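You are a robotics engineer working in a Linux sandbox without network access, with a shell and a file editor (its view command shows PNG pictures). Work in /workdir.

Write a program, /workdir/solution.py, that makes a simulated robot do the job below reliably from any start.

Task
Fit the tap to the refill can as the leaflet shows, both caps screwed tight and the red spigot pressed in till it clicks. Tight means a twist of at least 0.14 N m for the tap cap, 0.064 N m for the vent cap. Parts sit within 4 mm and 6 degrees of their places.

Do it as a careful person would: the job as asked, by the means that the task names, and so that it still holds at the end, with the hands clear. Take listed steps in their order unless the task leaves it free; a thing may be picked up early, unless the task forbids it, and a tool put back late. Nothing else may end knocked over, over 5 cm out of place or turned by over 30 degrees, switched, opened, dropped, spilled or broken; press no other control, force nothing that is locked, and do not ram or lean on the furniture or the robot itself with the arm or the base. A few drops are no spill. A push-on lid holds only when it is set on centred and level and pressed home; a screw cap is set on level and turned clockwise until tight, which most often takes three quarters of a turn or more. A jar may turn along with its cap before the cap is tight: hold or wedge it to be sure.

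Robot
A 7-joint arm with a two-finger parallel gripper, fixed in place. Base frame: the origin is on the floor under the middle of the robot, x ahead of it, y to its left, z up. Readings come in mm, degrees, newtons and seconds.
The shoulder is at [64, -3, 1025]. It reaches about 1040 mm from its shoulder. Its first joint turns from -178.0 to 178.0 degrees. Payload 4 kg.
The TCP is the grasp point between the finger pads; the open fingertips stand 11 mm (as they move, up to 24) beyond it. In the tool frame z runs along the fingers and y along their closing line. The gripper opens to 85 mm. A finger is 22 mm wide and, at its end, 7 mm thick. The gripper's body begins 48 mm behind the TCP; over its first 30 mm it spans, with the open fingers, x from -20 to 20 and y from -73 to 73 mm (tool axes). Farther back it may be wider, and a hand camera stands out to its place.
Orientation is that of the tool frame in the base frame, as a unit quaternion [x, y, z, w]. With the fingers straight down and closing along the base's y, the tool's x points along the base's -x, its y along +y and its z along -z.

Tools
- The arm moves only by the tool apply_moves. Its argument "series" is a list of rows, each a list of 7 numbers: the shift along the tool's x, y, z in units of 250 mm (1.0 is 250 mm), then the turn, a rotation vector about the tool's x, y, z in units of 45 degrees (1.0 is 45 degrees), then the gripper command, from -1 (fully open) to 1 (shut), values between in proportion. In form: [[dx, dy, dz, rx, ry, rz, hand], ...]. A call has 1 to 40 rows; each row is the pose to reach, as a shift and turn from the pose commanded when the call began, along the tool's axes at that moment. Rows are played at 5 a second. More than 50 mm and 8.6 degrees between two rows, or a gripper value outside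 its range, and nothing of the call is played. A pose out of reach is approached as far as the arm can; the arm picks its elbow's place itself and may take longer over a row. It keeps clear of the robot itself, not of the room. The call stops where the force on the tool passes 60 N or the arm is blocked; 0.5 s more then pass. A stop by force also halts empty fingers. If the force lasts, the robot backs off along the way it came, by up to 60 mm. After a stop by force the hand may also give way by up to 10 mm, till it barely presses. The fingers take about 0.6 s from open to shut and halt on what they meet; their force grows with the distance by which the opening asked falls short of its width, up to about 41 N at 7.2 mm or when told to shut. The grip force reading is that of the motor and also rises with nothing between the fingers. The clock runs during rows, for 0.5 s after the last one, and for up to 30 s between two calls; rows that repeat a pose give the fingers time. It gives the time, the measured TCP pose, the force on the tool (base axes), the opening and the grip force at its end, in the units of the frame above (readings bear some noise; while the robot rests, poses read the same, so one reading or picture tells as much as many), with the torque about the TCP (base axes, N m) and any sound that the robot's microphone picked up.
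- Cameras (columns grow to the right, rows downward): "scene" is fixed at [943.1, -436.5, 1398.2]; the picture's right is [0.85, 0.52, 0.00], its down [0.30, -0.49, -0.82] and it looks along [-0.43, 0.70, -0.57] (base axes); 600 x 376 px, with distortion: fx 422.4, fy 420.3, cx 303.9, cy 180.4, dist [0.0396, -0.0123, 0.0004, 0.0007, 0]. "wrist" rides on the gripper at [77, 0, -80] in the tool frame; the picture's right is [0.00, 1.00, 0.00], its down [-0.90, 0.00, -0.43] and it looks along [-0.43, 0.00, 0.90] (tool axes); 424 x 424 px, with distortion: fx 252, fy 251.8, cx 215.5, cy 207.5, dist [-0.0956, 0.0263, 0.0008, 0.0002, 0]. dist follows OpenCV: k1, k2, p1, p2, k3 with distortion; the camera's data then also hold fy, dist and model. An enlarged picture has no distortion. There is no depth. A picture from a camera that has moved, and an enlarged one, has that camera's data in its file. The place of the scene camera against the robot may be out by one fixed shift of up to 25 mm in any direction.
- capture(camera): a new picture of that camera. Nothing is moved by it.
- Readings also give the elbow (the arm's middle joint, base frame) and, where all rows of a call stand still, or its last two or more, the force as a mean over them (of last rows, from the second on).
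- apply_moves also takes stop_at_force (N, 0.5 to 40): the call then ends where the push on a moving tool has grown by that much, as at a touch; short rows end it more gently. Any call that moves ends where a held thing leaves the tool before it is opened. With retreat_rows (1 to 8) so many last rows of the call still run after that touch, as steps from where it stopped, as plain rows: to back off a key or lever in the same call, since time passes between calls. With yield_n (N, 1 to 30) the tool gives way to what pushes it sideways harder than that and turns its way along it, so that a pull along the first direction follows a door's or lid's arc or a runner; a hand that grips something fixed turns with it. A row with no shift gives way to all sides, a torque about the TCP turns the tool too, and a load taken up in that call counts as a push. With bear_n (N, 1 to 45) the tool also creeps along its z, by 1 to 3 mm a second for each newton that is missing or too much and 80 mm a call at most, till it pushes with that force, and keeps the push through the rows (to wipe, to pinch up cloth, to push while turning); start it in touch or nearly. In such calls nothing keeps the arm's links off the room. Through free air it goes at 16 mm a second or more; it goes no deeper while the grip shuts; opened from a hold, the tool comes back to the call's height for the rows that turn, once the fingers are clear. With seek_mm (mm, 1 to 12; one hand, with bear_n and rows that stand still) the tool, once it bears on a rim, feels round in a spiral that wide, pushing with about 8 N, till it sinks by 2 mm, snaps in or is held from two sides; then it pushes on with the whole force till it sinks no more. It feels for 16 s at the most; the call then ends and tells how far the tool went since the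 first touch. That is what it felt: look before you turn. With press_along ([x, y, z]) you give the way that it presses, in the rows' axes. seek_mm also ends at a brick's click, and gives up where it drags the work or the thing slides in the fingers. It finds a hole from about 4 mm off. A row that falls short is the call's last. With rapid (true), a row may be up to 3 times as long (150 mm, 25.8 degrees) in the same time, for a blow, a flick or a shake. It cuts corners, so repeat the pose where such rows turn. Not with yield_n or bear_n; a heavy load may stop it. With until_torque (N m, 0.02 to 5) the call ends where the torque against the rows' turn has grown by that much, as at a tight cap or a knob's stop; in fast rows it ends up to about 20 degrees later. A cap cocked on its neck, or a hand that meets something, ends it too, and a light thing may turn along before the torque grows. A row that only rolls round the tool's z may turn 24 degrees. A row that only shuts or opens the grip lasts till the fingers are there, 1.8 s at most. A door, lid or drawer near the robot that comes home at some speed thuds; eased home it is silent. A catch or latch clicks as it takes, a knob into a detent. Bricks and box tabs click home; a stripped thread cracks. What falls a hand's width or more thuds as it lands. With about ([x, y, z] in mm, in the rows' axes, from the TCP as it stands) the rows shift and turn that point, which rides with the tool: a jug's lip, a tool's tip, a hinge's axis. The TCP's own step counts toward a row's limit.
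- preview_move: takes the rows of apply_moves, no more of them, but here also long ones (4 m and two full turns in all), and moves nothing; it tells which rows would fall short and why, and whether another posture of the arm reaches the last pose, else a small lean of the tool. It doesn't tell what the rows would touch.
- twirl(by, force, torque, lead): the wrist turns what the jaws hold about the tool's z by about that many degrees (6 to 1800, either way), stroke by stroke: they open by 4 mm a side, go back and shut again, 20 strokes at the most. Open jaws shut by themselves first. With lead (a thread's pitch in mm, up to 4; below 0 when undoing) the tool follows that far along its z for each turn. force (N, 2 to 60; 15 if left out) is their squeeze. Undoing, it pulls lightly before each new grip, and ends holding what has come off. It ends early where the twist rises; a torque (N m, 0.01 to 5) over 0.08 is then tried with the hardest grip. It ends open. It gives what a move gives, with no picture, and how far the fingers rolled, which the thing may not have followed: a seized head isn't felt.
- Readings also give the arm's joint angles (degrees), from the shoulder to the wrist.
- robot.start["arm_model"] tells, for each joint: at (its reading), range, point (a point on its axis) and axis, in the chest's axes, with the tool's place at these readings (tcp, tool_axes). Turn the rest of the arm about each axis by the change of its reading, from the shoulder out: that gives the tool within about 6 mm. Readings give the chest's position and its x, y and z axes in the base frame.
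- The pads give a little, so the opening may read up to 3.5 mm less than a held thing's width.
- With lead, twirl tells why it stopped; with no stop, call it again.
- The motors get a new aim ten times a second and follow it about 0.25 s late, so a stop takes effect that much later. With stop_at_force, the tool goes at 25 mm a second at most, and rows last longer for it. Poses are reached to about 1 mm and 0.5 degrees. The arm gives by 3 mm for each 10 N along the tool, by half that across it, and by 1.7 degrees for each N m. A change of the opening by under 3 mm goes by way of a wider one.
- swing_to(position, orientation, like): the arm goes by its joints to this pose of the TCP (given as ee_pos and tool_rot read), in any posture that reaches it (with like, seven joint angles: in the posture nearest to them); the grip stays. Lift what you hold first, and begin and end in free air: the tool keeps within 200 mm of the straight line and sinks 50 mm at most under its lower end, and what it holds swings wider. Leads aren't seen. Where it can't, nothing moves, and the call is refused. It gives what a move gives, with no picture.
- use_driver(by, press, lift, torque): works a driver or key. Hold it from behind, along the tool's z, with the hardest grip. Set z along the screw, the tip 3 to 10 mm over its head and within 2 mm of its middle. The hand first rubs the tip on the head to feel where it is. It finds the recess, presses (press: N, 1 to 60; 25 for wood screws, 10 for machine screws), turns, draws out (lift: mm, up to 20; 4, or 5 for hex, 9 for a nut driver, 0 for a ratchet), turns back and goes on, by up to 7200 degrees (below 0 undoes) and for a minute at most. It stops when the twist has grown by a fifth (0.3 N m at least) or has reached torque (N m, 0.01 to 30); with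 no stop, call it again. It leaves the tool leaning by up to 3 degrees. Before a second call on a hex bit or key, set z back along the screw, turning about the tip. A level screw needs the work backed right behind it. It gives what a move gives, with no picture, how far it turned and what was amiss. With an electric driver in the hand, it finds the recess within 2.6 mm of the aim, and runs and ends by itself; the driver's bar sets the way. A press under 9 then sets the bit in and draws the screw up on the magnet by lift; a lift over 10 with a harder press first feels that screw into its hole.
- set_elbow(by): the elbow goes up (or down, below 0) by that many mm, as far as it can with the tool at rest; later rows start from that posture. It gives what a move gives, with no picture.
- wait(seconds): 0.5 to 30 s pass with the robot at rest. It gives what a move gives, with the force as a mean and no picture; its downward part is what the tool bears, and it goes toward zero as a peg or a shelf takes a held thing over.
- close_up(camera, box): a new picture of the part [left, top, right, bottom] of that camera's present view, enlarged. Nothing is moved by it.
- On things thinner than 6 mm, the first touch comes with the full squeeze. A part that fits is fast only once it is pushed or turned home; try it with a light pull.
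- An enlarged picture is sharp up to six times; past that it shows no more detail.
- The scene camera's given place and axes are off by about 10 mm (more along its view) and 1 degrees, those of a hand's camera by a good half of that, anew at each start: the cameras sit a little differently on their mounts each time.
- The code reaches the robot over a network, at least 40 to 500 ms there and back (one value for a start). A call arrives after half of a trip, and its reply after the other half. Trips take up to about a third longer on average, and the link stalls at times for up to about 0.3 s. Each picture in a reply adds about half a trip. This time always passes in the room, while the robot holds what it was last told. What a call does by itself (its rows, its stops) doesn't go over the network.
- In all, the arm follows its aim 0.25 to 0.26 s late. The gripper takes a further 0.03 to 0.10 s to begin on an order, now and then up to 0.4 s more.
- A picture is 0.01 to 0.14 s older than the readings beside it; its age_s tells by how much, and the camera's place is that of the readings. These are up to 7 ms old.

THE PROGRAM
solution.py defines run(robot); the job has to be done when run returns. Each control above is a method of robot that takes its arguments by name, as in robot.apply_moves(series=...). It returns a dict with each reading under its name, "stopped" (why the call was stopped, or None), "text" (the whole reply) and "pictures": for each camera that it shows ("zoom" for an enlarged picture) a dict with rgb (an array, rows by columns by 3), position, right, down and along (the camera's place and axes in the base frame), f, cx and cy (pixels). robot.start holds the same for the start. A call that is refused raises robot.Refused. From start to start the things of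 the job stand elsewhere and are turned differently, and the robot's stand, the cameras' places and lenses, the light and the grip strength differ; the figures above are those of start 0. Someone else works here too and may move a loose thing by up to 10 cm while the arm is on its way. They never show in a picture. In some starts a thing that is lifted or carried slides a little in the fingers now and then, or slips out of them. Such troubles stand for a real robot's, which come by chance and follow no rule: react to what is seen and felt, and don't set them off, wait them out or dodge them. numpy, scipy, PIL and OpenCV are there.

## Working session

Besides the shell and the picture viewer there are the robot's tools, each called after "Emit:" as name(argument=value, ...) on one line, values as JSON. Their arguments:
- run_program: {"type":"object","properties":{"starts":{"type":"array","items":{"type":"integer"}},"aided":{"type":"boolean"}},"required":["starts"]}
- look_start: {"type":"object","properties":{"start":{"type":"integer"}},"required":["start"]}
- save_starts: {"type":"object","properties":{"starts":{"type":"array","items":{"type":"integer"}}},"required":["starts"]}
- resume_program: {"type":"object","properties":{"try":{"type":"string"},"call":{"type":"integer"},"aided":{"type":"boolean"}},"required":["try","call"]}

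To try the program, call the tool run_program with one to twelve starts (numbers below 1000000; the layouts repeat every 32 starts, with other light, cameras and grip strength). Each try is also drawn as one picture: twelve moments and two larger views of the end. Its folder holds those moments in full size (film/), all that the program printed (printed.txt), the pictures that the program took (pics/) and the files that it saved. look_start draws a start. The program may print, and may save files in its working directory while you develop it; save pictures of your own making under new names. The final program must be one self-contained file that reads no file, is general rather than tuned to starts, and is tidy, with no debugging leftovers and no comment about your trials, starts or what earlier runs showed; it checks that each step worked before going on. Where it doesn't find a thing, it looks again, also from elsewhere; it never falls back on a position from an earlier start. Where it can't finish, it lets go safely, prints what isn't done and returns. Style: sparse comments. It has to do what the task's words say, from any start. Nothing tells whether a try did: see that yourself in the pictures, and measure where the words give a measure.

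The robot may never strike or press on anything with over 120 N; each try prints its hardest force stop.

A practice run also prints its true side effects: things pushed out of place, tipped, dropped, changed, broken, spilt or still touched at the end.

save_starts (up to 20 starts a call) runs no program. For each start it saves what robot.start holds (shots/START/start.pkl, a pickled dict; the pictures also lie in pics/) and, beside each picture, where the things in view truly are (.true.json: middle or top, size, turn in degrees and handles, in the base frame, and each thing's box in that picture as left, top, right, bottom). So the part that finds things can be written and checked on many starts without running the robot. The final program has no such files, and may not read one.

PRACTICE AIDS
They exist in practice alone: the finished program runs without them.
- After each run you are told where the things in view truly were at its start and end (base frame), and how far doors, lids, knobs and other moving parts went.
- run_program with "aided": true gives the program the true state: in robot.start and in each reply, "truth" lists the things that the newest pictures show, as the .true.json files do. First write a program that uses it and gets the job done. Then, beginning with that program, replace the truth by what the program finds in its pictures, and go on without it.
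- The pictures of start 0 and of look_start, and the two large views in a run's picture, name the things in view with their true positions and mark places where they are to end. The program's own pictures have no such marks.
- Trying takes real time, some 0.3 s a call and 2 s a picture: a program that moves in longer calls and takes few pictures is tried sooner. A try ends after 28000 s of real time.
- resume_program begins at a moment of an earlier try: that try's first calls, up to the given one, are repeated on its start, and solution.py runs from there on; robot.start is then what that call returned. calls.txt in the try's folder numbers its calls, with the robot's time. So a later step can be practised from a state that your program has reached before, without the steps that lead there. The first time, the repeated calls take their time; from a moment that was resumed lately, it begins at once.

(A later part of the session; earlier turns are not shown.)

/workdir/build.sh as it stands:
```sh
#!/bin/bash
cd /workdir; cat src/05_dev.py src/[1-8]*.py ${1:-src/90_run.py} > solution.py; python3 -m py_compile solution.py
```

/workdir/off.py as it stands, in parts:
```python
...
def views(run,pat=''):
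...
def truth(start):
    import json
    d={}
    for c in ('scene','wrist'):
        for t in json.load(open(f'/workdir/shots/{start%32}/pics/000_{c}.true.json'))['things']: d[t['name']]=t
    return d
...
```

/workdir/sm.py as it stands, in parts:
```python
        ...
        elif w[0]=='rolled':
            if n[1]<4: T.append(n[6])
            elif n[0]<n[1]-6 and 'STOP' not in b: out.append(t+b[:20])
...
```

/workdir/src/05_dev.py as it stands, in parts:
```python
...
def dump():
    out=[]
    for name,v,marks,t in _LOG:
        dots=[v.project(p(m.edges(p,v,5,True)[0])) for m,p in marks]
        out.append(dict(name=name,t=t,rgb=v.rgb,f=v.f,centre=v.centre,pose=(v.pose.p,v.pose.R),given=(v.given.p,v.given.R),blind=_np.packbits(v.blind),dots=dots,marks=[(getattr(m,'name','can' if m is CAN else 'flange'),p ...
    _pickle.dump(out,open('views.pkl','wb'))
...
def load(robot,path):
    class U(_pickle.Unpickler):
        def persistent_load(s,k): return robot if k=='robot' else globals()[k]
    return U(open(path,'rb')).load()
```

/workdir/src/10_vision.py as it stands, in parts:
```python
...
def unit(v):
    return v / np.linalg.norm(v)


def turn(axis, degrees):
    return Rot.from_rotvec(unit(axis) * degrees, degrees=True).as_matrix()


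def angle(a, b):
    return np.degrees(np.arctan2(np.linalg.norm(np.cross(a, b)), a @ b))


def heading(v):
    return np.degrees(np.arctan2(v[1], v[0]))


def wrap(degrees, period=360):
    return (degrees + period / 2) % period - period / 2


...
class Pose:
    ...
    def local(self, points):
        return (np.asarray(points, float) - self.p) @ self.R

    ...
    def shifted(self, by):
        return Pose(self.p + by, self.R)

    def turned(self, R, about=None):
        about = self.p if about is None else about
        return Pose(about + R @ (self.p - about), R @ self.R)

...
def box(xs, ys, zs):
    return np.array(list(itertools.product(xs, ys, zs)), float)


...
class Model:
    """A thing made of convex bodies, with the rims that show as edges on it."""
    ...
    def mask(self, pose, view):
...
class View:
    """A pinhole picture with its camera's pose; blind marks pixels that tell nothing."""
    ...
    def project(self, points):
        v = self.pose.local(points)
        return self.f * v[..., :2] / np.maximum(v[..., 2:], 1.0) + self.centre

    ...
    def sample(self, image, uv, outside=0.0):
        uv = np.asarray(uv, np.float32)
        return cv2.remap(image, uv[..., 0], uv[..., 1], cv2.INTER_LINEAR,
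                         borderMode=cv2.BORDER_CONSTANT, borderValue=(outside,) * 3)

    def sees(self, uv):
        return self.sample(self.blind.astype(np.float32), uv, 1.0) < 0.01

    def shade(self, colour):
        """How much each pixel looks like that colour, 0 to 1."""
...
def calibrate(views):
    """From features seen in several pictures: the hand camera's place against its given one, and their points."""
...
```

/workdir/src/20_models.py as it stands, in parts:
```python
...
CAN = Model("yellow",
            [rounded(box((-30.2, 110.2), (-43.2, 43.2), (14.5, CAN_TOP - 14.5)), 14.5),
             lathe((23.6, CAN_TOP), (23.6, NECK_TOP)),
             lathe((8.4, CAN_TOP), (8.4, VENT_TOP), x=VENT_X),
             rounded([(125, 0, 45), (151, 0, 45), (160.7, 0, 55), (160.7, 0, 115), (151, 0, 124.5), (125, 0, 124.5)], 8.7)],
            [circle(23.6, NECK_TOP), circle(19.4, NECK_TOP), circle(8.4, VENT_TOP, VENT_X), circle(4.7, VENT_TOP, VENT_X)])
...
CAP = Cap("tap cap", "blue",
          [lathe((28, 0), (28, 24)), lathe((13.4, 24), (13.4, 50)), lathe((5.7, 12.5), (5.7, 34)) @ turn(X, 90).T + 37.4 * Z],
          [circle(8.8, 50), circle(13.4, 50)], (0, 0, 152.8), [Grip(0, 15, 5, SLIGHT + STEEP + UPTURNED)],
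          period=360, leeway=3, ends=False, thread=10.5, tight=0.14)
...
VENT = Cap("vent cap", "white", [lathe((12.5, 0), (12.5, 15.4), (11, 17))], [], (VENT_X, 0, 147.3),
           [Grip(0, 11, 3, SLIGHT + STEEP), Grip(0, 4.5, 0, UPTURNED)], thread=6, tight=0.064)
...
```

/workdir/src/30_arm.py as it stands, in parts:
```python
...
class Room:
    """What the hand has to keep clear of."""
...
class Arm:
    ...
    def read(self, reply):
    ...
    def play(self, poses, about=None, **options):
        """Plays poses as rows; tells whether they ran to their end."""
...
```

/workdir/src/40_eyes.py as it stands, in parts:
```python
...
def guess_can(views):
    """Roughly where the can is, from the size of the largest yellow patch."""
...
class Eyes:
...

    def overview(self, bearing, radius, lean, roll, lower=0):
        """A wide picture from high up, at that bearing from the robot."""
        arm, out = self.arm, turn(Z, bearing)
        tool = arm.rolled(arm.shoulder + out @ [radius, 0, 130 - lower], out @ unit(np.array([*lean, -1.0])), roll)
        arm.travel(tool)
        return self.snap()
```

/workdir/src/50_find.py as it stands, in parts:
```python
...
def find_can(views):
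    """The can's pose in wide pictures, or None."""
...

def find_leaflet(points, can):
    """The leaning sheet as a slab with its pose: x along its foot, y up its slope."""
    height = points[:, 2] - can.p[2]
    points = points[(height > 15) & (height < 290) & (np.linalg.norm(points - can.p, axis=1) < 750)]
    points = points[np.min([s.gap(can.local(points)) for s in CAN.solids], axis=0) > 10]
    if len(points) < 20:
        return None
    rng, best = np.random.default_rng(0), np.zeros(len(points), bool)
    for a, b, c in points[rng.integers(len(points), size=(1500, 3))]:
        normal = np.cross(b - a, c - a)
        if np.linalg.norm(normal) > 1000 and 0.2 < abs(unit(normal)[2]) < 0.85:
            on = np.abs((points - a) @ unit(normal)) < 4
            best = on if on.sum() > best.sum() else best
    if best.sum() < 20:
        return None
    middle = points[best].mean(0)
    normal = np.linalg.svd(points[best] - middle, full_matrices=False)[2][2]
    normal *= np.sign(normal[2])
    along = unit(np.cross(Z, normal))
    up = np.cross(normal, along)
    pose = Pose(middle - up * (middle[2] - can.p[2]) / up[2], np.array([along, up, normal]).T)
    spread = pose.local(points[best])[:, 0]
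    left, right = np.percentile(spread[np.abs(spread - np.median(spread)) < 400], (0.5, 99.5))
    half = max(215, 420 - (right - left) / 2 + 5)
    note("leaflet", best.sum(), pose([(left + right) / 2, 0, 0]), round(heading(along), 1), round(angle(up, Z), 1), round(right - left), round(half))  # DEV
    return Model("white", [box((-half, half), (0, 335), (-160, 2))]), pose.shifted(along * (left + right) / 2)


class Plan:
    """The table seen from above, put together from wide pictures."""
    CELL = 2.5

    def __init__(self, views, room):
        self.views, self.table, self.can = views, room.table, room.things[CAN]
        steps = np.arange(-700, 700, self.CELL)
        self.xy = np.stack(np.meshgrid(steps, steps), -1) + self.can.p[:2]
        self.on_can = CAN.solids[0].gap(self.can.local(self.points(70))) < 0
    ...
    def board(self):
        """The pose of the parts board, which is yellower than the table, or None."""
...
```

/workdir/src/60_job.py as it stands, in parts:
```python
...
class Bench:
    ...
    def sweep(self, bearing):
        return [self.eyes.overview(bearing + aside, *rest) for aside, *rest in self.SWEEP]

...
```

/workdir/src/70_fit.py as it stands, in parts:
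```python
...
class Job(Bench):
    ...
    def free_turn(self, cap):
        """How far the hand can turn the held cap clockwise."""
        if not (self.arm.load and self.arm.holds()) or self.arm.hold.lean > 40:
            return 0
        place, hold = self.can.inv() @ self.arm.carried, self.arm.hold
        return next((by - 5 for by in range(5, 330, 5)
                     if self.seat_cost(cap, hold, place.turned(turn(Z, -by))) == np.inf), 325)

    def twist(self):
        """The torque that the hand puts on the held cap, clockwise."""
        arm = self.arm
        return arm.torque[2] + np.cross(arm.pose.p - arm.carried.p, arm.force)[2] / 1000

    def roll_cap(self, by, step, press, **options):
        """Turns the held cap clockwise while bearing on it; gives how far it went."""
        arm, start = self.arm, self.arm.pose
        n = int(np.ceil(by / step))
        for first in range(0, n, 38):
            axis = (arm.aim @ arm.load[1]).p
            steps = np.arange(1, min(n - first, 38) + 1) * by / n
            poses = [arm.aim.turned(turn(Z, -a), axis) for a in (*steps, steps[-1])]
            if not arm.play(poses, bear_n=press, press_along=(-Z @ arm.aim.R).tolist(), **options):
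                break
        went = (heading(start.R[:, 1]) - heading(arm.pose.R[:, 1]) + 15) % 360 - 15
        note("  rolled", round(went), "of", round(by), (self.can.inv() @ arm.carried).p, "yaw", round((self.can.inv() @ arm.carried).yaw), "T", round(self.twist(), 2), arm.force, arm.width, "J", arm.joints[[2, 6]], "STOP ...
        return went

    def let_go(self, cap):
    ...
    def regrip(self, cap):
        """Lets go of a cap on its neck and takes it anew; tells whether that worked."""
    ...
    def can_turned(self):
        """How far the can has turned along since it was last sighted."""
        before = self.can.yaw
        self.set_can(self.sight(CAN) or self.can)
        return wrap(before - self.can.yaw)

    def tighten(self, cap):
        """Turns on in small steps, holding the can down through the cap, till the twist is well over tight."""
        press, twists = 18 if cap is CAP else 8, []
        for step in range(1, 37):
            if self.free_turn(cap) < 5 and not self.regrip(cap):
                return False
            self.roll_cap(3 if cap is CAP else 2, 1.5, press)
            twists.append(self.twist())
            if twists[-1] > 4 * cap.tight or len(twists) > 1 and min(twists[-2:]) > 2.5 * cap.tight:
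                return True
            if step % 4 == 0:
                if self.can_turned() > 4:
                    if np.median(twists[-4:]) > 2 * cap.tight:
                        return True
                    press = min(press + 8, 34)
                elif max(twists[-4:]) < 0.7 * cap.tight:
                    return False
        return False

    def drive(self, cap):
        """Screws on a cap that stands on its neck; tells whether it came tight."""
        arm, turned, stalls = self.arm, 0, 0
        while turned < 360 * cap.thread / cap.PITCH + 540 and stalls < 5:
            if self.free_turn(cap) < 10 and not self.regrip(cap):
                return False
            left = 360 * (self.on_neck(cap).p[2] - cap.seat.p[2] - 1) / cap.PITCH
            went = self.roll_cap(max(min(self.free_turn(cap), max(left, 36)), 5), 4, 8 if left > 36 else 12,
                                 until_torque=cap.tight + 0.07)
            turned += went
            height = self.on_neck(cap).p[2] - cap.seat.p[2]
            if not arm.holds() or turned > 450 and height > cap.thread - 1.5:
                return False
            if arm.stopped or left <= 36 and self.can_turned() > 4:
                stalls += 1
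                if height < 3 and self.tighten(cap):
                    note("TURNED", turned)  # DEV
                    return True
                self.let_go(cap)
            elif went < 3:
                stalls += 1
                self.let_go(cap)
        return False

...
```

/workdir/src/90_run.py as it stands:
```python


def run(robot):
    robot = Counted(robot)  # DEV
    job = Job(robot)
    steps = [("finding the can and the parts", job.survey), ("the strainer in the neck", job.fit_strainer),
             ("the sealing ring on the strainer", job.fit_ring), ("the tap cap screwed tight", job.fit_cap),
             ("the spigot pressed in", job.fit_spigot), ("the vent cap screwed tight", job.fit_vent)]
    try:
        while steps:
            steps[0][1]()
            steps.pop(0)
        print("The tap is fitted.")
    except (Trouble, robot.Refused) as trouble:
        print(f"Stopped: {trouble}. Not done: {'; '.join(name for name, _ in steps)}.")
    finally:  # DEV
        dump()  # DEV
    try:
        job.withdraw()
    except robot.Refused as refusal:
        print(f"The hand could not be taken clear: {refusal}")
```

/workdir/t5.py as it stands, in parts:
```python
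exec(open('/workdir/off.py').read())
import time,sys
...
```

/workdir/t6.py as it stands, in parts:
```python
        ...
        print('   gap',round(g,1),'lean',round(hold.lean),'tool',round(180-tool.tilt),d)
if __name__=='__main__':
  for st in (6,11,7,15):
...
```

Emit:
run_program(starts=[9,4,10], aided=true)

```text
start 9: the program ran to its end; ended at 249 s after 170 calls; force stops 0; side effects: none; picture: runs/022_start9/film.png
truly, at the start (base frame, mm): refill can middle [392.0, 498.0, 823.0], turned -32.0 degrees; strainer cup middle [712.0, 146.0, 761.0], turned 73.0 degrees; sealing ring middle [532.0, 238.0, 764.0], turned -45.0 degrees; tap cap middle [529.0, 389.0, 765.0], turned -64.0 degrees; tap spigot middle [636.0, 334.0, 771.0], turned 4.0 degrees; vent cap middle [493.0, 186.0, 748.0], turned -129.0 degrees
truly, at the end (base frame, mm): refill can middle [392.0, 497.0, 823.0], turned -32.0 degrees; strainer cup middle [712.0, 146.0, 761.0], turned 73.0 degrees; sealing ring middle [532.0, 238.0, 764.0], turned -45.0 degrees; tap cap middle [529.0, 389.0, 765.0], turned -64.0 degrees; tap spigot middle [636.0, 334.0, 771.0], turned 4.0 degrees; vent cap middle [418.0, 481.0, 896.0], turned -127.0 degrees; tap leaflet middle [724.0, 453.0, 873.0], turned -48.0 degrees; tap parts board middle [605.0, 251.0, 758.0], turned -45.0 degrees
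time: 245.9
ee_pos: [417.3, 480.7, 913.9]
tool_rot: [-0.492, 0.871, 0.004, 0.002]
ft_force: [-0.5, -1.3, 7.7]
mean force: [-0.74, -1.89, 7.42]
ft_torque: [-0.07, 0.01, -0.06]
gripper_width: 24.3
gripper_force: 34.2
joint angles: [43.2, 47.2, -21.7, 62.4, 16.3, 72.8, 175.7]
elbow: [285.7, 203.9, 1314.1]
chest position: [-0.4, 0.0, 1024.8]
chest axes: [[1.0, 0.0, 0.0001], [0.0, 1.0, 0.0002], [-0.0001, -0.0002, 1.0]]

start 4: the program ran to its end; ended at 348 s after 240 calls; force stops 0; side effects: none; picture: runs/022_start4/film.png
truly, at the start (base frame, mm): refill can middle [424.0, 563.0, 823.0], turned 22.0 degrees; strainer cup middle [548.0, 264.0, 761.0], turned -89.0 degrees; sealing ring middle [674.0, 153.0, 764.0], turned -41.0 degrees; tap cap middle [508.0, 439.0, 765.0], turned -24.0 degrees; tap spigot middle [620.0, 356.0, 761.0], turned -133.0 degrees; vent cap middle [650.0, 284.0, 748.0], turned -95.0 degrees
truly, at the end (base frame, mm): refill can middle [424.0, 563.0, 823.0], turned 23.0 degrees; strainer cup middle [548.0, 264.0, 761.0], turned -89.0 degrees; sealing ring middle [674.0, 153.0, 764.0], turned -41.0 degrees; tap cap middle [508.0, 439.0, 765.0], turned -24.0 degrees; tap spigot middle [620.0, 356.0, 761.0], turned -133.0 degrees; vent cap middle [452.0, 575.0, 896.0], turned -132.0 degrees; sample flask middle [204.0, 665.0, 750.0], turned -48.0 degrees; soap bar middle [138.0, 605.0, 751.0], turned -41.0 degrees
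time: 344.3
ee_pos: [453.1, 574.2, 911.5]
tool_rot: [0.221, 0.973, 0.016, -0.061]
ft_force: [-3.1, -2.4, 7.5]
mean force: [-2.4, -1.42, 7.26]
ft_torque: [-0.01, 0.05, -0.03]
gripper_width: 24.4
gripper_force: 39.7
joint angles: [53.2, 67.7, 6.3, 16.0, -13.0, 97.8, 102.1]
elbow: [299.8, 306.9, 1183.2]
chest position: [-0.2, -0.2, 1024.8]
chest axes: [[1.0, 0.0, 0.0002], [0.0, 1.0, 0.0002], [-0.0002, -0.0002, 1.0]]

start 10: the program ran to its end; ended at 452 s after 359 calls; force stops 0; side effects: none; picture: runs/022_start10/film.png
truly, at the start (base frame, mm): refill can middle [396.0, 355.0, 823.0], turned 145.0 degrees; strainer cup middle [514.0, 227.0, 761.0], turned 145.0 degrees; sealing ring middle [589.0, 114.0, 764.0], turned -52.0 degrees; tap cap middle [507.0, 475.0, 765.0], turned 26.0 degrees; tap spigot middle [481.0, 171.0, 761.0], turned 28.0 degrees; vent cap middle [609.0, 285.0, 748.0], turned 35.0 degrees
truly, at the end (base frame, mm): refill can middle [397.0, 355.0, 823.0], turned 145.0 degrees; strainer cup middle [514.0, 227.0, 761.0], turned 145.0 degrees; sealing ring middle [589.0, 114.0, 764.0], turned -52.0 degrees; tap cap middle [507.0, 475.0, 765.0], turned 26.0 degrees; tap spigot middle [481.0, 171.0, 761.0], turned 28.0 degrees; vent cap middle [372.0, 372.0, 896.0], turned 21.0 degrees; tap leaflet middle [779.0, 331.0, 873.0], turned -47.0 degrees; sample flask middle [98.0, 630.0, 750.0], turned -48.0 degrees; tap parts board middle [663.0, 118.0, 758.0], turned -52.0 degrees; soap paste tub middle [161.0, 699.0, 750.0], turned -45.0 degrees; soap bar middle [32.0, 569.0, 751.0], turned -41.0 degrees
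time: 448.8
ee_pos: [372.1, 371.8, 914.4]
tool_rot: [-0.471, 0.882, 0.0, 0.002]
ft_force: [-2.3, -0.3, 8.2]
mean force: [-1.57, -0.56, 7.17]
ft_torque: [-0.01, 0.04, -0.03]
gripper_width: 24.5
gripper_force: 25.3
joint angles: [29.9, 35.0, -32.1, 89.4, 20.4, 61.4, 169.0]
elbow: [271.4, 114.4, 1375.6]
chest position: [-0.1, -0.2, 1024.7]
chest axes: [[1.0, 0.0, 0.0001], [0.0, 1.0, 0.0001], [-0.0001, -0.0001, 1.0]]
```

```bash
cd /workdir && for s in 9 4 10; do echo == $s; cut -c9- runs/022_start$s/probe.txt; done; cat runs/022_start9/printed.txt; python3 sm.py 22
```

```text
== 9
 5 hand -9.7 z 146.68 T 0.20 [0.11, 0.12, 0.08] true -178.0 896.0 can -32.0 
 5 hand -14.8 z 146.49 T 0.04 [0.01, -0.02, -0.07] true -178.0 896.0 can -32.0 
 5 hand -19.5 z 146.28 T 0.43 [0.24, 0.06, 0.05] true -178.0 896.0 can -32.0 
 -4 hand -36.7 z 148.09 T -0.11 [-0.16, -0.08, -0.11] true -175.0 896.0 can -32.0 
 -4 hand -32.4 z 148.09 T -0.05 [-0.11, -0.09, -0.11] true -171.0 896.0 can -32.0 
 -4 hand -28.7 z 148.39 T -0.07 [-0.06, -0.09, -0.07] true -166.0 896.0 can -32.0 
 -4 hand -24.5 z 148.39 T -0.05 [-0.07, -0.06, -0.12] true -162.0 896.0 can -32.0 
 -4 hand -20.4 z 148.39 T -0.05 [-0.08, -0.05, -0.05] true -158.0 896.0 can -32.0 
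 -4 hand -16.4 z 148.19 T -0.02 [-0.05, -0.03, -0.05] true -153.0 896.0 can -32.0 
 -4 hand -12.7 z 147.69 T 0.02 [0.0, -0.02, -0.03] true -148.0 896.0 can -32.0 
 -4 hand -8.5 z 147.39 T -0.04 [-0.03, -0.03, -0.04] true -143.0 896.0 can -32.0 
 -4 hand -4.6 z 147.39 T -0.02 [-0.02, 0.02, 0.0] true -139.0 896.0 can -32.0 
 -4 hand -0.4 z 147.39 T -0.01 [-0.06, -0.02, -0.0] true -135.0 896.0 can -32.0 
 -4 hand 3.5 z 147.49 T -0.03 [0.0, -0.04, 0.02] true -131.0 896.0 can -32.0 
 -4 hand 7.4 z 147.49 T -0.04 [-0.02, -0.0, -0.02] true -127.0 896.0 can -32.0 
== 4
 5 hand 158.6 z 147.21 T 0.42 [0.13, 0.18, 0.2] true 176.0 896.0 can 23.0 
 -4 hand 160.2 z 147.63 T -0.08 [-0.04, -0.04, 0.04] true -179.0 896.0 can 23.0 
 -4 hand 164.0 z 147.54 T -0.03 [-0.03, 0.02, -0.06] true -175.0 896.0 can 23.0 
 -4 hand 168.0 z 147.33 T 0.00 [0.02, -0.03, -0.01] true -171.0 896.0 can 23.0 
 -4 hand 172.1 z 147.03 T -0.04 [0.0, -0.04, 0.0] true -166.0 896.0 can 23.0 
 -4 hand 176.2 z 146.73 T -0.01 [0.03, 0.02, -0.01] true -162.0 896.0 can 23.0 
 -4 hand -180.0 z 146.43 T -0.05 [-0.01, -0.01, -0.01] true -158.0 896.0 can 23.0 
 -4 hand -175.7 z 146.02 T -0.04 [-0.02, -0.01, -0.02] true -152.0 896.0 can 23.0 
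 -4 hand -171.9 z 145.41 T -0.03 [-0.02, -0.02, -0.0] true -148.0 896.0 can 23.0 
 -4 hand -167.9 z 145.23 T 0.03 [-0.0, -0.02, 0.03] true -144.0 896.0 can 23.0 
 -4 hand -163.7 z 144.92 T -0.04 [0.0, -0.02, 0.03] true -140.0 896.0 can 23.0 
 -4 hand -160.0 z 144.72 T 0.01 [-0.03, -0.01, 0.02] true -136.0 896.0 can 23.0 
 -4 hand -156.1 z 144.52 T 0.02 [-0.02, -0.02, -0.03] true -132.0 896.0 can 23.0 
== 10
 5 hand 17.7 z 145.86 T 0.19 [0.05, 0.02, 0.05] true -33.0 896.0 can 145.0 
 5 hand 12.9 z 145.16 T 0.21 [0.08, 0.04, 0.03] true -33.0 896.0 can 145.0 
 5 hand 7.8 z 144.96 T 0.14 [0.08, 0.06, 0.08] true -33.0 896.0 can 145.0 
 5 hand 2.7 z 144.46 T 0.14 [0.05, 0.08, 0.03] true -33.0 896.0 can 145.0 
 5 hand -2.3 z 143.56 T 0.07 [-0.02, 0.01, 0.01] true -33.0 896.0 can 145.0 
 5 hand -7.4 z 143.16 T 0.06 [-0.1, -0.11, -0.11] true -33.0 896.0 can 145.0 
 5 hand -14.0 z 147.92 T 0.25 [0.1, 0.14, 0.14] true -33.0 896.0 can 145.0 
 5 hand -18.9 z 147.32 T 0.22 [0.17, 0.13, 0.12] true -33.0 896.0 can 145.0 
 5 hand -23.6 z 146.72 T 0.21 [0.13, 0.15, 0.1] true -33.0 896.0 can 145.0 
 5 hand -28.9 z 146.22 T 0.08 [0.07, 0.05, 0.04] true -33.0 896.0 can 145.0 
 5 hand -34.2 z 145.42 T 0.08 [-0.06, -0.07, -0.06] true -33.0 896.0 can 145.0 
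 5 hand -39.1 z 144.92 T 0.09 [-0.04, 0.02, -0.1] true -33.0 896.0 can 145.0 
 5 hand -44.1 z 144.32 T 0.06 [-0.05, -0.14, -0.09] true -33.0 896.0 can 145.0 
 5 hand -49.1 z 143.82 T 0.32 [0.05, 0.05, 0.07] true -33.0 896.0 can 145.0 
 5 hand -53.8 z 143.22 T 0.23 [0.07, -0.0, 0.08] true -33.0 896.0 can 145.0 
 5 hand -53.7 z 147.92 T 0.20 [0.02, 0.02, 0.16] true -33.0 896.0 can 145.0 
 5 hand -58.5 z 147.52 T 0.22 [0.12, 0.2, 0.1] true -33.0 896.0 can 145.0 
 5 hand -63.6 z 146.92 T 0.19 [0.16, 0.14, 0.17] true -33.0 896.0 can 145.0 
 5 hand -68.7 z 146.52 T 0.17 [0.08, 0.07, 0.08] true -33.0 896.0 can 145.0 
 5 hand -74.1 z 146.02 T 0.14 [-0.03, -0.04, -0.03] true -33.0 896.0 can 145.0 
 5 hand -79.1 z 145.22 T 0.11 [-0.01, -0.05, -0.06] true -32.0 896.0 can 145.0 
 5 hand -84.2 z 144.82 T 0.05 [-0.06, -0.02, -0.06] true -33.0 896.0 can 145.0 
 5 hand -88.8 z 144.33 T 0.15 [0.04, 0.02, -0.01] true -33.0 896.0 can 145.0 
 5 hand -93.8 z 143.82 T 0.23 [0.1, 0.11, 0.07] true -33.0 896.0 can 145.0 
 5 hand -97.3 z 148.20 T 0.14 [-0.01, 0.02, 0.09] true -33.0 896.0 can 145.0 
 5 hand -102.0 z 147.90 T 0.31 [0.19, 0.16, 0.18] true -33.0 896.0 can 145.0 
 5 hand -107.1 z 147.40 T 0.26 [0.12, 0.12, 0.12] true -33.0 896.0 can 145.0 
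 5 hand -112.1 z 146.60 T 0.08 [0.09, 0.1, 0.09] true -33.0 896.0 can 145.0 
 5 hand -117.2 z 146.20 T 0.14 [0.05, 0.08, 0.07] true -33.0 896.0 can 145.0 
 5 hand -122.4 z 145.60 T 0.07 [-0.08, -0.06, -0.02] true -33.0 896.0 can 145.0 
 -4 hand -118.4 z 148.40 T -0.09 [-0.07, -0.14, -0.09] true -28.0 896.0 can 145.0 
 -4 hand -114.4 z 148.40 T -0.12 [-0.06, -0.04, -0.07] true -22.0 896.0 can 145.0 
 -4 hand -110.5 z 148.30 T -0.04 [-0.09, -0.03, -0.05] true -17.0 896.0 can 145.0 
 -4 hand -106.4 z 148.21 T -0.03 [-0.05, -0.05, -0.06] true -12.0 896.0 can 145.0 
 -4 hand -102.2 z 148.01 T 0.00 [-0.04, -0.02, 0.0] true -8.0 896.0 can 145.0 
 -4 hand -98.6 z 147.40 T 0.02 [-0.03, -0.04, 0.0] true -4.0 896.0 can 145.0 
 -4 hand -94.4 z 147.20 T -0.02 [-0.02, -0.03, 0.0] true 0.0 896.0 can 145.0 
 -4 hand -90.5 z 147.20 T 0.00 [-0.02, -0.01, -0.02] true 4.0 896.0 can 145.0 
 -4 hand -86.4 z 147.31 T -0.01 [-0.02, 0.0, -0.05] true 8.0 896.0 can 145.0 
 -4 hand -82.6 z 147.10 T -0.02 [-0.01, -0.02, -0.01] true 12.0 896.0 can 145.0 
 -4 hand -78.5 z 147.00 T 0.01 [-0.01, -0.01, -0.04] true 17.0 896.0 can 145.0 
 -4 hand -74.4 z 146.90 T -0.01 [-0.02, 0.0, -0.05] true 21.0 896.0 can 145.0 
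time: 245.9
ee_pos: [417.3, 480.7, 913.9]
tool_rot: [-0.492, 0.871, 0.004, 0.002]
ft_force: [-0.5, -1.3, 7.7]
mean force: [-0.74, -1.89, 7.42]
ft_torque: [-0.07, 0.01, -0.06]
gripper_width: 24.3
gripper_force: 34.2
joint angles: [43.2, 47.2, -21.7, 62.4, 16.3, 72.8, 175.7]
elbow: [285.7, 203.9, 1314.1]
chest position: [-0.4, 0.0, 1024.8]
chest axes: [[1.0, 0.0, 0.0001], [0.0, 1.0, 0.0002], [-0.0001, -0.0002, 1.0]]
022_start10 [390] nt angles: [29.9, 35.0, -32.1, 89.4, 20.4, 61.4, 169.0]
elbow: [271.4, 114.4, 1375.6]
chest position: [-0.1, -0.2, 1024.7]
chest axes: [[1.0, 0.0, 0.0001], [0.0, 1.0, 0.0001], [-0.0001, -0.0001, 1.0]] 
   [58]can [449.67 316.63 740.07] 144.56 sup [0.73, 0.91, 0.63] | TURNED 468 T[] regrips 5 | [367]can [449.52 316.77 740.26] 144.58 sup [0.84, 0.87, 0.6] | [378]ex vent 95.4,-0.4,147.4 t2 
022_start4 [274] int angles: [53.2, 67.7, 6.3, 16.0, -13.0, 97.8, 102.1]
elbow: [299.8, 306.9, 1183.2]
chest position: [-0.2, -0.2, 1024.8]
chest axes: [[1.0, 0.0, 0.0002], [0.0, 1.0, 0.0002], [-0.0002, -0.0002, 1.0]] 
   [72]pick vent 7/7 | [125]lowered [-1.5 1.24 8.69] 1.2 [-0.4 0.4 -1. ] False | TURNED 477 T[] regrips 4 | [266]ex vent 94.9,-0.4,148.1 t0 
022_start9 [186] int angles: [43.2, 47.2, -21.7, 62.4, 16.3, 72.8, 175.7]
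elbow: [285.7, 203.9, 1314.1]
chest position: [-0.4, 0.0, 1024.8]
chest axes: [[1.0, 0.0, 0.0001], [0.0, 1.0, 0.0002], [-0.0001, -0.0002, 1.0]] 
   TURNED 459 T[] regrips 1 | [169]can [337.31 531.75 739.7 ] -32.39 sup [0.89, 0.95, 0.58] | [179]ex vent 94.8,0.5,147.3 t1 
```

```bash
cd /workdir
python3 - <<'E'
import re
p='/workdir/src/70_fit.py';s=open(p).read()
old=s[s.index('    def roll_cap('):s.index('        went = (heading')]
new='''    def roll_cap(self, by, step, press, **options):
        """Turns the held cap clockwise while bearing on it; gives how far it went."""
        arm, start = self.arm, self.arm.pose
        n = int(np.ceil(by / step))
        for first in range(0, n, 38):
            axis = (arm.aim @ arm.load[1]).p
            steps = np.arange(1, min(n - first, 38) + 1) * by / n
            poses = [arm.aim.turned(turn(Z, -a), axis) for a in steps]
            if press:
                poses.append(poses[-1])
                options.update(bear_n=press, press_along=(-Z @ arm.aim.R).tolist())
            if not arm.play(poses, **options):
                break
'''
s=s.replace(old,new)
old=s[s.index('    def tighten('):s.index('    def drive(')]
new='''    def tighten_cap(self):
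        """Turns on in small steps, holding the can down through the cap, till the twist is well over tight."""
        press, twists = 18, []
        for step in range(1, 37):
            if self.free_turn(CAP) < 5 and not self.regrip(CAP):
                return False
            self.roll_cap(3, 1.5, press)
            twists.append(self.twist() / CAP.tight)
            if twists[-1] > 4 or step > 1 and min(twists[-2:]) > 2.5:
                return True
            if step % 4 == 0:
                if self.can_turned() > 4:
                    if np.median(twists[-4:]) > 2:
                        return True
                    press = min(press + 8, 34)
                elif max(twists[-4:]) < 0.7:
                    return False
        return False

    def tighten_vent(self):
        """Turns on till the pads slip round the small cap, and ends while they push it clockwise."""
        twists = []
        for step in range(1, 41):
            if self.free_turn(VENT) < 10 and not self.regrip(VENT):
                return False
            self.roll_cap(6, 3, 0)
            twists.append(self.twist() / VENT.tight)
            firm = np.flatnonzero(np.array(twists) > 1.7)
            if twists[-1] > 1.7 and len(firm) >= 4 and (np.ptp(firm) >= 8 or self.can_turned() > 4):
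                return True
            if step >= 6 and max(twists[-6:]) < 1:
                return False
        return False

'''
s=s.replace(old,new)
s=s.replace("if height < 3 and self.tighten(cap):","if height < 3 and (self.tighten_cap() if cap is CAP else self.tighten_vent()):")
open(p,'w').write(s)
E
sed -i 's/if n\[1\]<4: T.append/if n[1]<6.5: T.append/' sm.py
cat > t8.py <<'E'
exec(open('/workdir/off.py').read())
import sys,re
note=lambda *a:None
def setup(run):
    vs=views(run,'overview')[:7]
    mount,points=calibrate(vs)
    for v in vs: v.pose=v.given@mount
    can=find_can(vs);return vs,points,can
if __name__=='__main__':
  for run in sys.argv[1:]:
    vs,points,can=setup(run)
    pickle.dump(([dict(rgb=v.rgb,f=v.f,c=v.centre,pose=(v.pose.p,v.pose.R),blind=v.blind) for v in vs],points,(can.p,can.R)),open('/tmp/sv_%s.pkl'%run.replace(':','_'),'wb'))
E
ls runs | tr '\n' ' '
```

```text
002_start1 003_start5 004_start13 005_start9 006_start0 006_start1 006_start11 006_start12 006_start15 006_start2 006_start6 006_start7 006_start9 007_start9 008_start9 009_start9 010_start9 011_start9 012_start9 013_start9 014_start9 015_start9 016_start12 016_start13 016_start9 017_start12 017_start13 018_start11 018_start6 018_start7 019_start11 020_start9 021_start3 021_start9 022_start10 022_start4 022_start9 
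```

```bash
cd /workdir && cat > e16.py <<'E'
class Truths(Counted):
    seen={}
    def __getattr__(s,k):
        def f(**a):
            r=getattr(s._r,k)(**a)
            for t in r.get('truth') or []: s.seen[t['name']]=t
            return r
        return f
def run(robot):
    job=Job(Truths(robot))
    try:
        rough = guess_can([View(robot.start["pictures"]["scene"])])
        job.sweep(heading(rough - job.arm.shoulder))
        job.robot.capture(camera='scene')
    finally:
        dump();_pickle.dump(Truths.seen,open('truth.pkl','wb'))
E
./build.sh e16.py
```

```text
(no output)
```

Emit:
run_program(starts=[32,33,34,35,37,39,40,42,44,45,46,47], aided=true)

```text
start 32: the program ran to its end; ended at 28 s after 15 calls; force stops 0; side effects: none; picture: runs/023_start32/film.png
truly, at the start (base frame, mm): refill can middle [499.0, 398.0, 823.0], turned -178.0 degrees; strainer cup middle [645.0, 232.0, 761.0], turned 80.0 degrees; sealing ring middle [663.0, 31.0, 764.0], turned -49.0 degrees; tap cap middle [661.0, -78.0, 767.0], turned 17.0 degrees; tap spigot middle [551.0, 185.0, 761.0], turned -62.0 degrees; vent cap middle [741.0, -23.0, 758.0], turned -158.0 degrees
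truly, at the end (base frame, mm): refill can middle [499.0, 398.0, 823.0], turned -178.0 degrees; strainer cup middle [645.0, 232.0, 761.0], turned 80.0 degrees; sealing ring middle [663.0, 31.0, 764.0], turned -49.0 degrees; tap cap middle [661.0, -78.0, 767.0], turned 17.0 degrees; tap spigot middle [551.0, 185.0, 761.0], turned -62.0 degrees; vent cap middle [741.0, -23.0, 758.0], turned -158.0 degrees; tap parts board middle [736.0, 39.0, 758.0], turned -49.0 degrees; tap leaflet middle [879.0, 222.0, 873.0], turned -43.0 degrees

start 33: the program ran to its end; ended at 36 s after 18 calls; force stops 0; side effects: none; picture: runs/023_start33/film.png
truly, at the start (base frame, mm): refill can middle [482.0, 478.0, 823.0], turned 58.0 degrees; strainer cup middle [604.0, 383.0, 761.0], turned 1.0 degrees; sealing ring middle [667.0, 171.0, 764.0], turned -45.0 degrees; tap cap middle [574.0, 287.0, 765.0], turned -122.0 degrees; tap spigot middle [774.0, 122.0, 771.0], turned -16.0 degrees; vent cap middle [493.0, 306.0, 748.0], turned 108.0 degrees
truly, at the end (base frame, mm): refill can middle [482.0, 478.0, 823.0], turned 58.0 degrees; strainer cup middle [604.0, 383.0, 761.0], turned 1.0 degrees; sealing ring middle [667.0, 171.0, 764.0], turned -45.0 degrees; tap cap middle [574.0, 287.0, 765.0], turned -122.0 degrees; tap spigot middle [774.0, 122.0, 771.0], turned -16.0 degrees; vent cap middle [493.0, 306.0, 748.0], turned 108.0 degrees; tap parts board middle [740.0, 184.0, 758.0], turned -45.0 degrees

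start 34: the program ran to its end; ended at 29 s after 15 calls; force stops 0; side effects: none; picture: runs/023_start34/film.png
truly, at the start (base frame, mm): refill can middle [489.0, 504.0, 823.0], turned 131.0 degrees; strainer cup middle [649.0, 363.0, 761.0], turned -36.0 degrees; sealing ring middle [674.0, 168.0, 764.0], turned -45.0 degrees; tap cap middle [464.0, 320.0, 765.0], turned 92.0 degrees; tap spigot middle [577.0, 286.0, 761.0], turned 148.0 degrees; vent cap middle [874.0, 81.0, 748.0], turned -12.0 degrees
truly, at the end (base frame, mm): refill can middle [489.0, 504.0, 823.0], turned 131.0 degrees; strainer cup middle [649.0, 363.0, 761.0], turned -36.0 degrees; sealing ring middle [674.0, 168.0, 764.0], turned -45.0 degrees; tap cap middle [464.0, 320.0, 765.0], turned 92.0 degrees; tap spigot middle [577.0, 286.0, 761.0], turned 148.0 degrees; vent cap middle [874.0, 81.0, 748.0], turned -12.0 degrees; tap parts board middle [746.0, 180.0, 758.0], turned -45.0 degrees

start 35: the program ran to its end; ended at 31 s after 16 calls; force stops 0; side effects: none; picture: runs/023_start35/film.png
truly, at the start (base frame, mm): refill can middle [328.0, 371.0, 823.0], turned -36.0 degrees; strainer cup middle [483.0, 273.0, 761.0], turned 74.0 degrees; sealing ring middle [568.0, 75.0, 764.0], turned -39.0 degrees; tap cap middle [498.0, 169.0, 765.0], turned 138.0 degrees; tap spigot middle [681.0, -23.0, 761.0], turned -165.0 degrees; vent cap middle [483.0, 437.0, 748.0], turned -51.0 degrees
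truly, at the end (base frame, mm): refill can middle [328.0, 371.0, 823.0], turned -36.0 degrees; strainer cup middle [483.0, 273.0, 761.0], turned 74.0 degrees; sealing ring middle [568.0, 75.0, 764.0], turned -39.0 degrees; tap cap middle [498.0, 169.0, 765.0], turned 138.0 degrees; tap spigot middle [681.0, -23.0, 761.0], turned -165.0 degrees; vent cap middle [483.0, 437.0, 748.0], turned -51.0 degrees; tap leaflet middle [743.0, 305.0, 873.0], turned -45.0 degrees; tap parts board middle [639.0, 96.0, 758.0], turned -39.0 degrees

start 37: the program ran to its end; ended at 31 s after 17 calls; force stops 0; side effects: none; picture: runs/023_start37/film.png
truly, at the start (base frame, mm): refill can middle [455.0, 333.0, 823.0], turned -3.0 degrees; strainer cup middle [743.0, -71.0, 761.0], turned -134.0 degrees; sealing ring middle [623.0, 55.0, 764.0], turned -45.0 degrees; tap cap middle [839.0, 50.0, 769.0], turned 62.0 degrees; tap spigot middle [641.0, 206.0, 761.0], turned -179.0 degrees; vent cap middle [578.0, 241.0, 748.0], turned -1.0 degrees; tap parts board middle [695.0, 67.0, 758.0], turned -45.0 degrees
truly, at the end (base frame, mm): refill can middle [455.0, 333.0, 823.0], turned -3.0 degrees; strainer cup middle [743.0, -71.0, 761.0], turned -134.0 degrees; sealing ring middle [623.0, 55.0, 764.0], turned -45.0 degrees; tap cap middle [839.0, 50.0, 769.0], turned 62.0 degrees; tap spigot middle [641.0, 206.0, 761.0], turned -179.0 degrees; vent cap middle [578.0, 241.0, 748.0], turned -1.0 degrees; tap parts board middle [695.0, 67.0, 758.0], turned -45.0 degrees; tap leaflet middle [849.0, 269.0, 873.0], turned -45.0 degrees

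start 39: the program ran to its end; ended at 30 s after 16 calls; force stops 0; side effects: none; picture: runs/023_start39/film.png
truly, at the start (base frame, mm): refill can middle [513.0, 503.0, 823.0], turned -124.0 degrees; strainer cup middle [485.0, 306.0, 761.0], turned 148.0 degrees; sealing ring middle [638.0, 192.0, 764.0], turned -48.0 degrees; tap cap middle [656.0, 371.0, 765.0], turned -85.0 degrees; tap spigot middle [707.0, 144.0, 771.0], turned -23.0 degrees; vent cap middle [750.0, 69.0, 748.0], turned -54.0 degrees; soap bar middle [103.0, 640.0, 751.0], turned -41.0 degrees; sample flask middle [169.0, 700.0, 750.0], turned -48.0 degrees
truly, at the end (base frame, mm): refill can middle [513.0, 503.0, 823.0], turned -124.0 degrees; strainer cup middle [485.0, 306.0, 761.0], turned 148.0 degrees; sealing ring middle [638.0, 192.0, 764.0], turned -48.0 degrees; tap cap middle [656.0, 371.0, 765.0], turned -85.0 degrees; tap spigot middle [707.0, 144.0, 771.0], turned -23.0 degrees; vent cap middle [750.0, 69.0, 748.0], turned -54.0 degrees; tap parts board middle [711.0, 201.0, 758.0], turned -48.0 degrees

start 40: the program ran to its end; ended at 32 s after 16 calls; force stops 0; side effects: none; picture: runs/023_start40/film.png
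truly, at the start (base frame, mm): refill can middle [474.0, 531.0, 823.0], turned -88.0 degrees; strainer cup middle [545.0, 330.0, 761.0], turned 31.0 degrees; sealing ring middle [627.0, 207.0, 764.0], turned -52.0 degrees; tap cap middle [633.0, 397.0, 765.0], turned 138.0 degrees; tap spigot middle [725.0, 137.0, 771.0], turned -48.0 degrees; vent cap middle [773.0, 59.0, 748.0], turned -171.0 degrees; soap bar middle [103.0, 640.0, 751.0], turned -41.0 degrees; sample flask middle [169.0, 700.0, 750.0], turned -48.0 degrees
truly, at the end (base frame, mm): refill can middle [474.0, 531.0, 823.0], turned -88.0 degrees; strainer cup middle [545.0, 330.0, 761.0], turned 31.0 degrees; sealing ring middle [627.0, 207.0, 764.0], turned -52.0 degrees; tap cap middle [633.0, 397.0, 765.0], turned 138.0 degrees; tap spigot middle [725.0, 137.0, 771.0], turned -48.0 degrees; vent cap middle [773.0, 59.0, 748.0], turned -171.0 degrees; tap parts board middle [700.0, 211.0, 758.0], turned -52.0 degrees

start 42: the program ran to its end; ended at 32 s after 17 calls; force stops 0; side effects: none; picture: runs/023_start42/film.png
truly, at the start (base frame, mm): refill can middle [396.0, 355.0, 823.0], turned 145.0 degrees; strainer cup middle [514.0, 227.0, 761.0], turned 145.0 degrees; sealing ring middle [589.0, 114.0, 764.0], turned -52.0 degrees; tap cap middle [507.0, 475.0, 765.0], turned 26.0 degrees; tap spigot middle [481.0, 171.0, 761.0], turned 28.0 degrees; vent cap middle [609.0, 285.0, 748.0], turned 35.0 degrees; tap parts board middle [663.0, 118.0, 758.0], turned -52.0 degrees
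truly, at the end (base frame, mm): refill can middle [396.0, 355.0, 823.0], turned 145.0 degrees; strainer cup middle [514.0, 227.0, 761.0], turned 145.0 degrees; sealing ring middle [589.0, 114.0, 764.0], turned -52.0 degrees; tap cap middle [507.0, 475.0, 765.0], turned 26.0 degrees; tap spigot middle [481.0, 171.0, 761.0], turned 28.0 degrees; vent cap middle [609.0, 285.0, 748.0], turned 35.0 degrees; tap parts board middle [663.0, 118.0, 758.0], turned -52.0 degrees; tap leaflet middle [779.0, 331.0, 873.0], turned -47.0 degrees

start 44: the program ran to its end; ended at 27 s after 16 calls; force stops 0; side effects: none; picture: runs/023_start44/film.png
truly, at the start (base frame, mm): refill can middle [322.0, 441.0, 823.0], turned 165.0 degrees; strainer cup middle [413.0, 265.0, 761.0], turned 89.0 degrees; sealing ring middle [550.0, 137.0, 764.0], turned -40.0 degrees; tap cap middle [512.0, 319.0, 765.0], turned 66.0 degrees; tap spigot middle [482.0, 113.0, 761.0], turned -70.0 degrees; vent cap middle [638.0, 288.0, 753.0], turned 100.0 degrees; tap parts board middle [621.0, 157.0, 758.0], turned -40.0 degrees; rinsed bottle middle [783.0, -51.0, 764.0], turned -45.0 degrees
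truly, at the end (base frame, mm): refill can middle [322.0, 441.0, 823.0], turned 165.0 degrees; strainer cup middle [413.0, 265.0, 761.0], turned 89.0 degrees; sealing ring middle [550.0, 137.0, 764.0], turned -40.0 degrees; tap cap middle [512.0, 319.0, 765.0], turned 66.0 degrees; tap spigot middle [482.0, 113.0, 761.0], turned -70.0 degrees; vent cap middle [638.0, 288.0, 753.0], turned 100.0 degrees; tap leaflet middle [758.0, 364.0, 873.0], turned -45.0 degrees; tap parts board middle [621.0, 157.0, 758.0], turned -40.0 degrees

start 45: the program ran to its end; ended at 34 s after 17 calls; force stops 0; side effects: none; picture: runs/023_start45/film.png
truly, at the start (base frame, mm): refill can middle [361.0, 342.0, 823.0], turned 17.0 degrees; strainer cup middle [418.0, 190.0, 761.0], turned -153.0 degrees; sealing ring middle [518.0, 114.0, 764.0], turned -53.0 degrees; tap cap middle [649.0, 186.0, 775.0], turned -147.0 degrees; tap spigot middle [633.0, 22.0, 761.0], turned 30.0 degrees; vent cap middle [472.0, 242.0, 748.0], turned 25.0 degrees
truly, at the end (base frame, mm): refill can middle [361.0, 342.0, 823.0], turned 17.0 degrees; strainer cup middle [418.0, 190.0, 761.0], turned -153.0 degrees; sealing ring middle [518.0, 114.0, 764.0], turned -53.0 degrees; tap cap middle [649.0, 186.0, 775.0], turned -147.0 degrees; tap spigot middle [633.0, 22.0, 761.0], turned 30.0 degrees; vent cap middle [472.0, 242.0, 748.0], turned 25.0 degrees; tap leaflet middle [708.0, 340.0, 873.0], turned -45.0 degrees; tap parts board middle [591.0, 117.0, 758.0], turned -53.0 degrees

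start 46: the program ran to its end; ended at 34 s after 16 calls; force stops 0; side effects: none; picture: runs/023_start46/film.png
truly, at the start (base frame, mm): refill can middle [389.0, 461.0, 823.0], turned 2.0 degrees; strainer cup middle [458.0, 297.0, 761.0], turned -145.0 degrees; sealing ring middle [578.0, 182.0, 764.0], turned -45.0 degrees; tap cap middle [746.0, 213.0, 775.0], turned 166.0 degrees; tap spigot middle [605.0, 383.0, 761.0], turned -69.0 degrees; vent cap middle [533.0, 315.0, 748.0], turned 58.0 degrees
truly, at the end (base frame, mm): refill can middle [389.0, 461.0, 823.0], turned 2.0 degrees; strainer cup middle [458.0, 297.0, 761.0], turned -145.0 degrees; sealing ring middle [578.0, 182.0, 764.0], turned -45.0 degrees; tap cap middle [746.0, 213.0, 775.0], turned 166.0 degrees; tap spigot middle [605.0, 383.0, 761.0], turned -69.0 degrees; vent cap middle [533.0, 315.0, 748.0], turned 58.0 degrees; tap parts board middle [650.0, 195.0, 758.0], turned -45.0 degrees; tap leaflet middle [787.0, 401.0, 873.0], turned -46.0 degrees

start 47: the program ran to its end; ended at 32 s after 16 calls; force stops 0; side effects: none; picture: runs/023_start47/film.png
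truly, at the start (base frame, mm): refill can middle [625.0, 244.0, 823.0], turned -136.0 degrees; strainer cup middle [801.0, 55.0, 771.0], turned -24.0 degrees; sealing ring middle [687.0, 105.0, 764.0], turned -43.0 degrees; tap cap middle [730.0, 171.0, 775.0], turned -45.0 degrees; tap spigot middle [777.0, -40.0, 761.0], turned 51.0 degrees; vent cap middle [668.0, 28.0, 748.0], turned 158.0 degrees
truly, at the end (base frame, mm): refill can middle [625.0, 244.0, 823.0], turned -136.0 degrees; strainer cup middle [801.0, 55.0, 771.0], turned -24.0 degrees; sealing ring middle [687.0, 105.0, 764.0], turned -43.0 degrees; tap cap middle [730.0, 171.0, 775.0], turned -45.0 degrees; tap spigot middle [777.0, -40.0, 761.0], turned 51.0 degrees; vent cap middle [668.0, 28.0, 748.0], turned 158.0 degrees
```

```bash
cd /workdir
python3 - <<'E'
p='/workdir/src/50_find.py';s=open(p).read()
s=s.replace('def find_leaflet(points, can):','def find_leaflet(points, can, views):')
old=s[s.index('    spread = pose.local(points[best])'):s.index('class Plan:')]
new='''    xs = np.arange(-500.0, 500, 2)
    foot = pose(box(xs, range(8, 80, 6), [0])).reshape(len(xs), -1, 3)
    paper, seen = np.zeros((2, len(xs)))
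    for view in views:
        uv = view.project(foot)
        clear = view.sees(uv) & (view.sample(CAN.mask(can, view).astype(np.float32), uv) == 0)
        clear &= unit(view.pose.p - pose.p) @ normal > 0.3
        bare = view.shade("wood") * (1 - view.shade("yellow"))
        paper += ((view.sample(view.shade("white") - bare, uv) * clear).sum(1))
        seen += clear.sum(1)
    middle = xs[np.convolve(paper / (seen + 3), np.ones(LEAFLET_WIDTH // 2), "same").argmax()]
    note("leaflet", best.sum(), pose([middle, 0, 0]), round(heading(along), 1), round(angle(up, Z), 1))  # DEV
    return pose.shifted(along * middle)


'''
s=s.replace(old,new)
s=s.replace('"""The leaning sheet as a slab with its pose: x along its foot, y up its slope."""','"""The leaning sheet\'s pose, or None: its plane from the features on it, its ends from the table beside it."""')
open(p,'w').write(s)
p='/workdir/src/20_models.py';s=open(p).read()
s+='''
# The leaflet's x runs along its foot and y up its slope; the slab takes in its stand.
LEAFLET_WIDTH = 420
LEAFLET = Model("white", [box((-LEAFLET_WIDTH / 2 - 4, LEAFLET_WIDTH / 2 + 4), (0, 325), (-160, 2))])
'''
open(p,'w').write(s)
p='/workdir/src/60_job.py';s=open(p).read()
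s=s.replace('''find_leaflet(points, can)
        if leaflet:
            room.things[leaflet[0]] = leaflet[1]''','''find_leaflet(points, can, views)
        if leaflet:
            room.things[LEAFLET] = leaflet''')
open(p,'w').write(s)
E
python3 t8.py 23:32 23:33 23:34 23:35 23:37 23:39 23:40 23:42 23:44 23:45 23:46 23:47 21:3 22:4 22:10 22:9 18:6 18:7 18:11
cat > t9.py <<'E'
exec(open('/workdir/off.py').read())
import sys
note=lambda *a:None
TR={3:((743,305,-45),(639,96,-39)),9:((724,453,-48),(605,251,-45)),10:((779,331,-47),(663,118,-52))}
def load_sv(f):
    d,points,can=pickle.load(open(f,'rb'));vs=[]
    for l in d:
        p,R=l['pose'];v=View(dict(rgb=l['rgb'],f=l['f'],cx=l['c'][0]+.5,cy=l['c'][1]+.5,position=p,right=R[:,0],down=R[:,1],along=R[:,2]));v.blind=l['blind'];vs.append(v)
    run,st=f[8:-4].split('_');st=int(st)
    tf='/workdir/runs/%03d_start%d/truth.pkl'%(int(run),st)
    if os.path.exists(tf):
        t=pickle.load(open(tf,'rb'));tr=[(*t[n]['centre'][:2],t[n]['yaw']) if n in t else None for n in('tap leaflet','tap parts board')]
    else: tr=TR.get(st%32,(None,None))
    return st,vs,points,Pose(*can),tr
if __name__=='__main__':
  for f in sorted(glob.glob('/tmp/sv_*.pkl')):
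    st,vs,points,can,(tl,tb)=load_sv(f)
    L=find_leaflet(points,can,vs);o=''
    if L and tl:
        R=turn(Z,tl[2]);foot=np.array([*tl[:2],740])+R@[0,-96.5,0]
        o='leaf %s yaw %.1f slope %.1f'%(((L.p-foot)@R).round(0),wrap(heading(L.R[:,0])-tl[2]),angle(L.R[:,1],Z))
    else: o='leaf %s'%(L and L.p.round())
    room=Room();room.things[CAN]=can;room.table=can.p[2]
    if L: room.things[LEAFLET]=L
    B=Plan(vs,room).board()
    print(st,o,'| board',None if B is None else ((B.p[:2]-tb[:2]).round(0),round(wrap(B.yaw-tb[2]))) if tb else (B.p.round(),round(B.yaw)))
E
python3 t9.py
```

```text
11 leaf [751. 363. 740.] | board (array([673., 253., 740.]), -45)
6 leaf [744. 435. 739.] | board (array([710., 286., 739.]), -45)
7 leaf [778. 340. 740.] | board (array([710., 203., 740.]), -48)
3 leaf [-1. -3. -1.] yaw -0.1 slope 29.9 | board (array([61., 77.]), 0)
10 leaf [-0. -3.  1.] yaw -0.0 slope 29.8 | board (array([-1.,  1.]), 0)
4 leaf [787. 313. 739.] | board (array([745., 170., 739.]), -41)
9 leaf [ 0. -3. -1.] yaw -0.3 slope 30.0 | board (array([-2.,  1.]), 0)
32 leaf [ 0. -4. -1.] yaw -0.5 slope 29.9 | board None
33 leaf [814. 296. 741.] | board (array([-2.,  1.]), 0)
34 leaf [825. 285. 739.] | board (array([-1.,  1.]), 0)
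35 leaf [ 0. -4. -0.] yaw -0.0 slope 30.1 | board (array([53., 81.]), 14)
37 leaf [ 1. -2. -0.] yaw 0.0 slope 30.0 | board None
39 leaf [779. 340. 740.] | board (array([1., 2.]), -1)
40 leaf [780. 330. 740.] | board (array([2., 2.]), 0)
42 leaf [ 1. -4. -0.] yaw -0.1 slope 30.1 | board (array([-0.,  0.]), 0)
44 leaf [ 0. -1. -0.] yaw 0.4 slope 29.8 | board (array([-2.,  1.]), 0)
45 leaf [ 2. -3. -0.] yaw -0.1 slope 29.9 | board (array([0., 0.]), 0)
46 leaf [ 1. -2. -1.] yaw 0.4 slope 30.1 | board (array([-1.,  0.]), 0)
47 leaf [797. 244. 739.] | board (array([759., 119., 739.]), -43)
```

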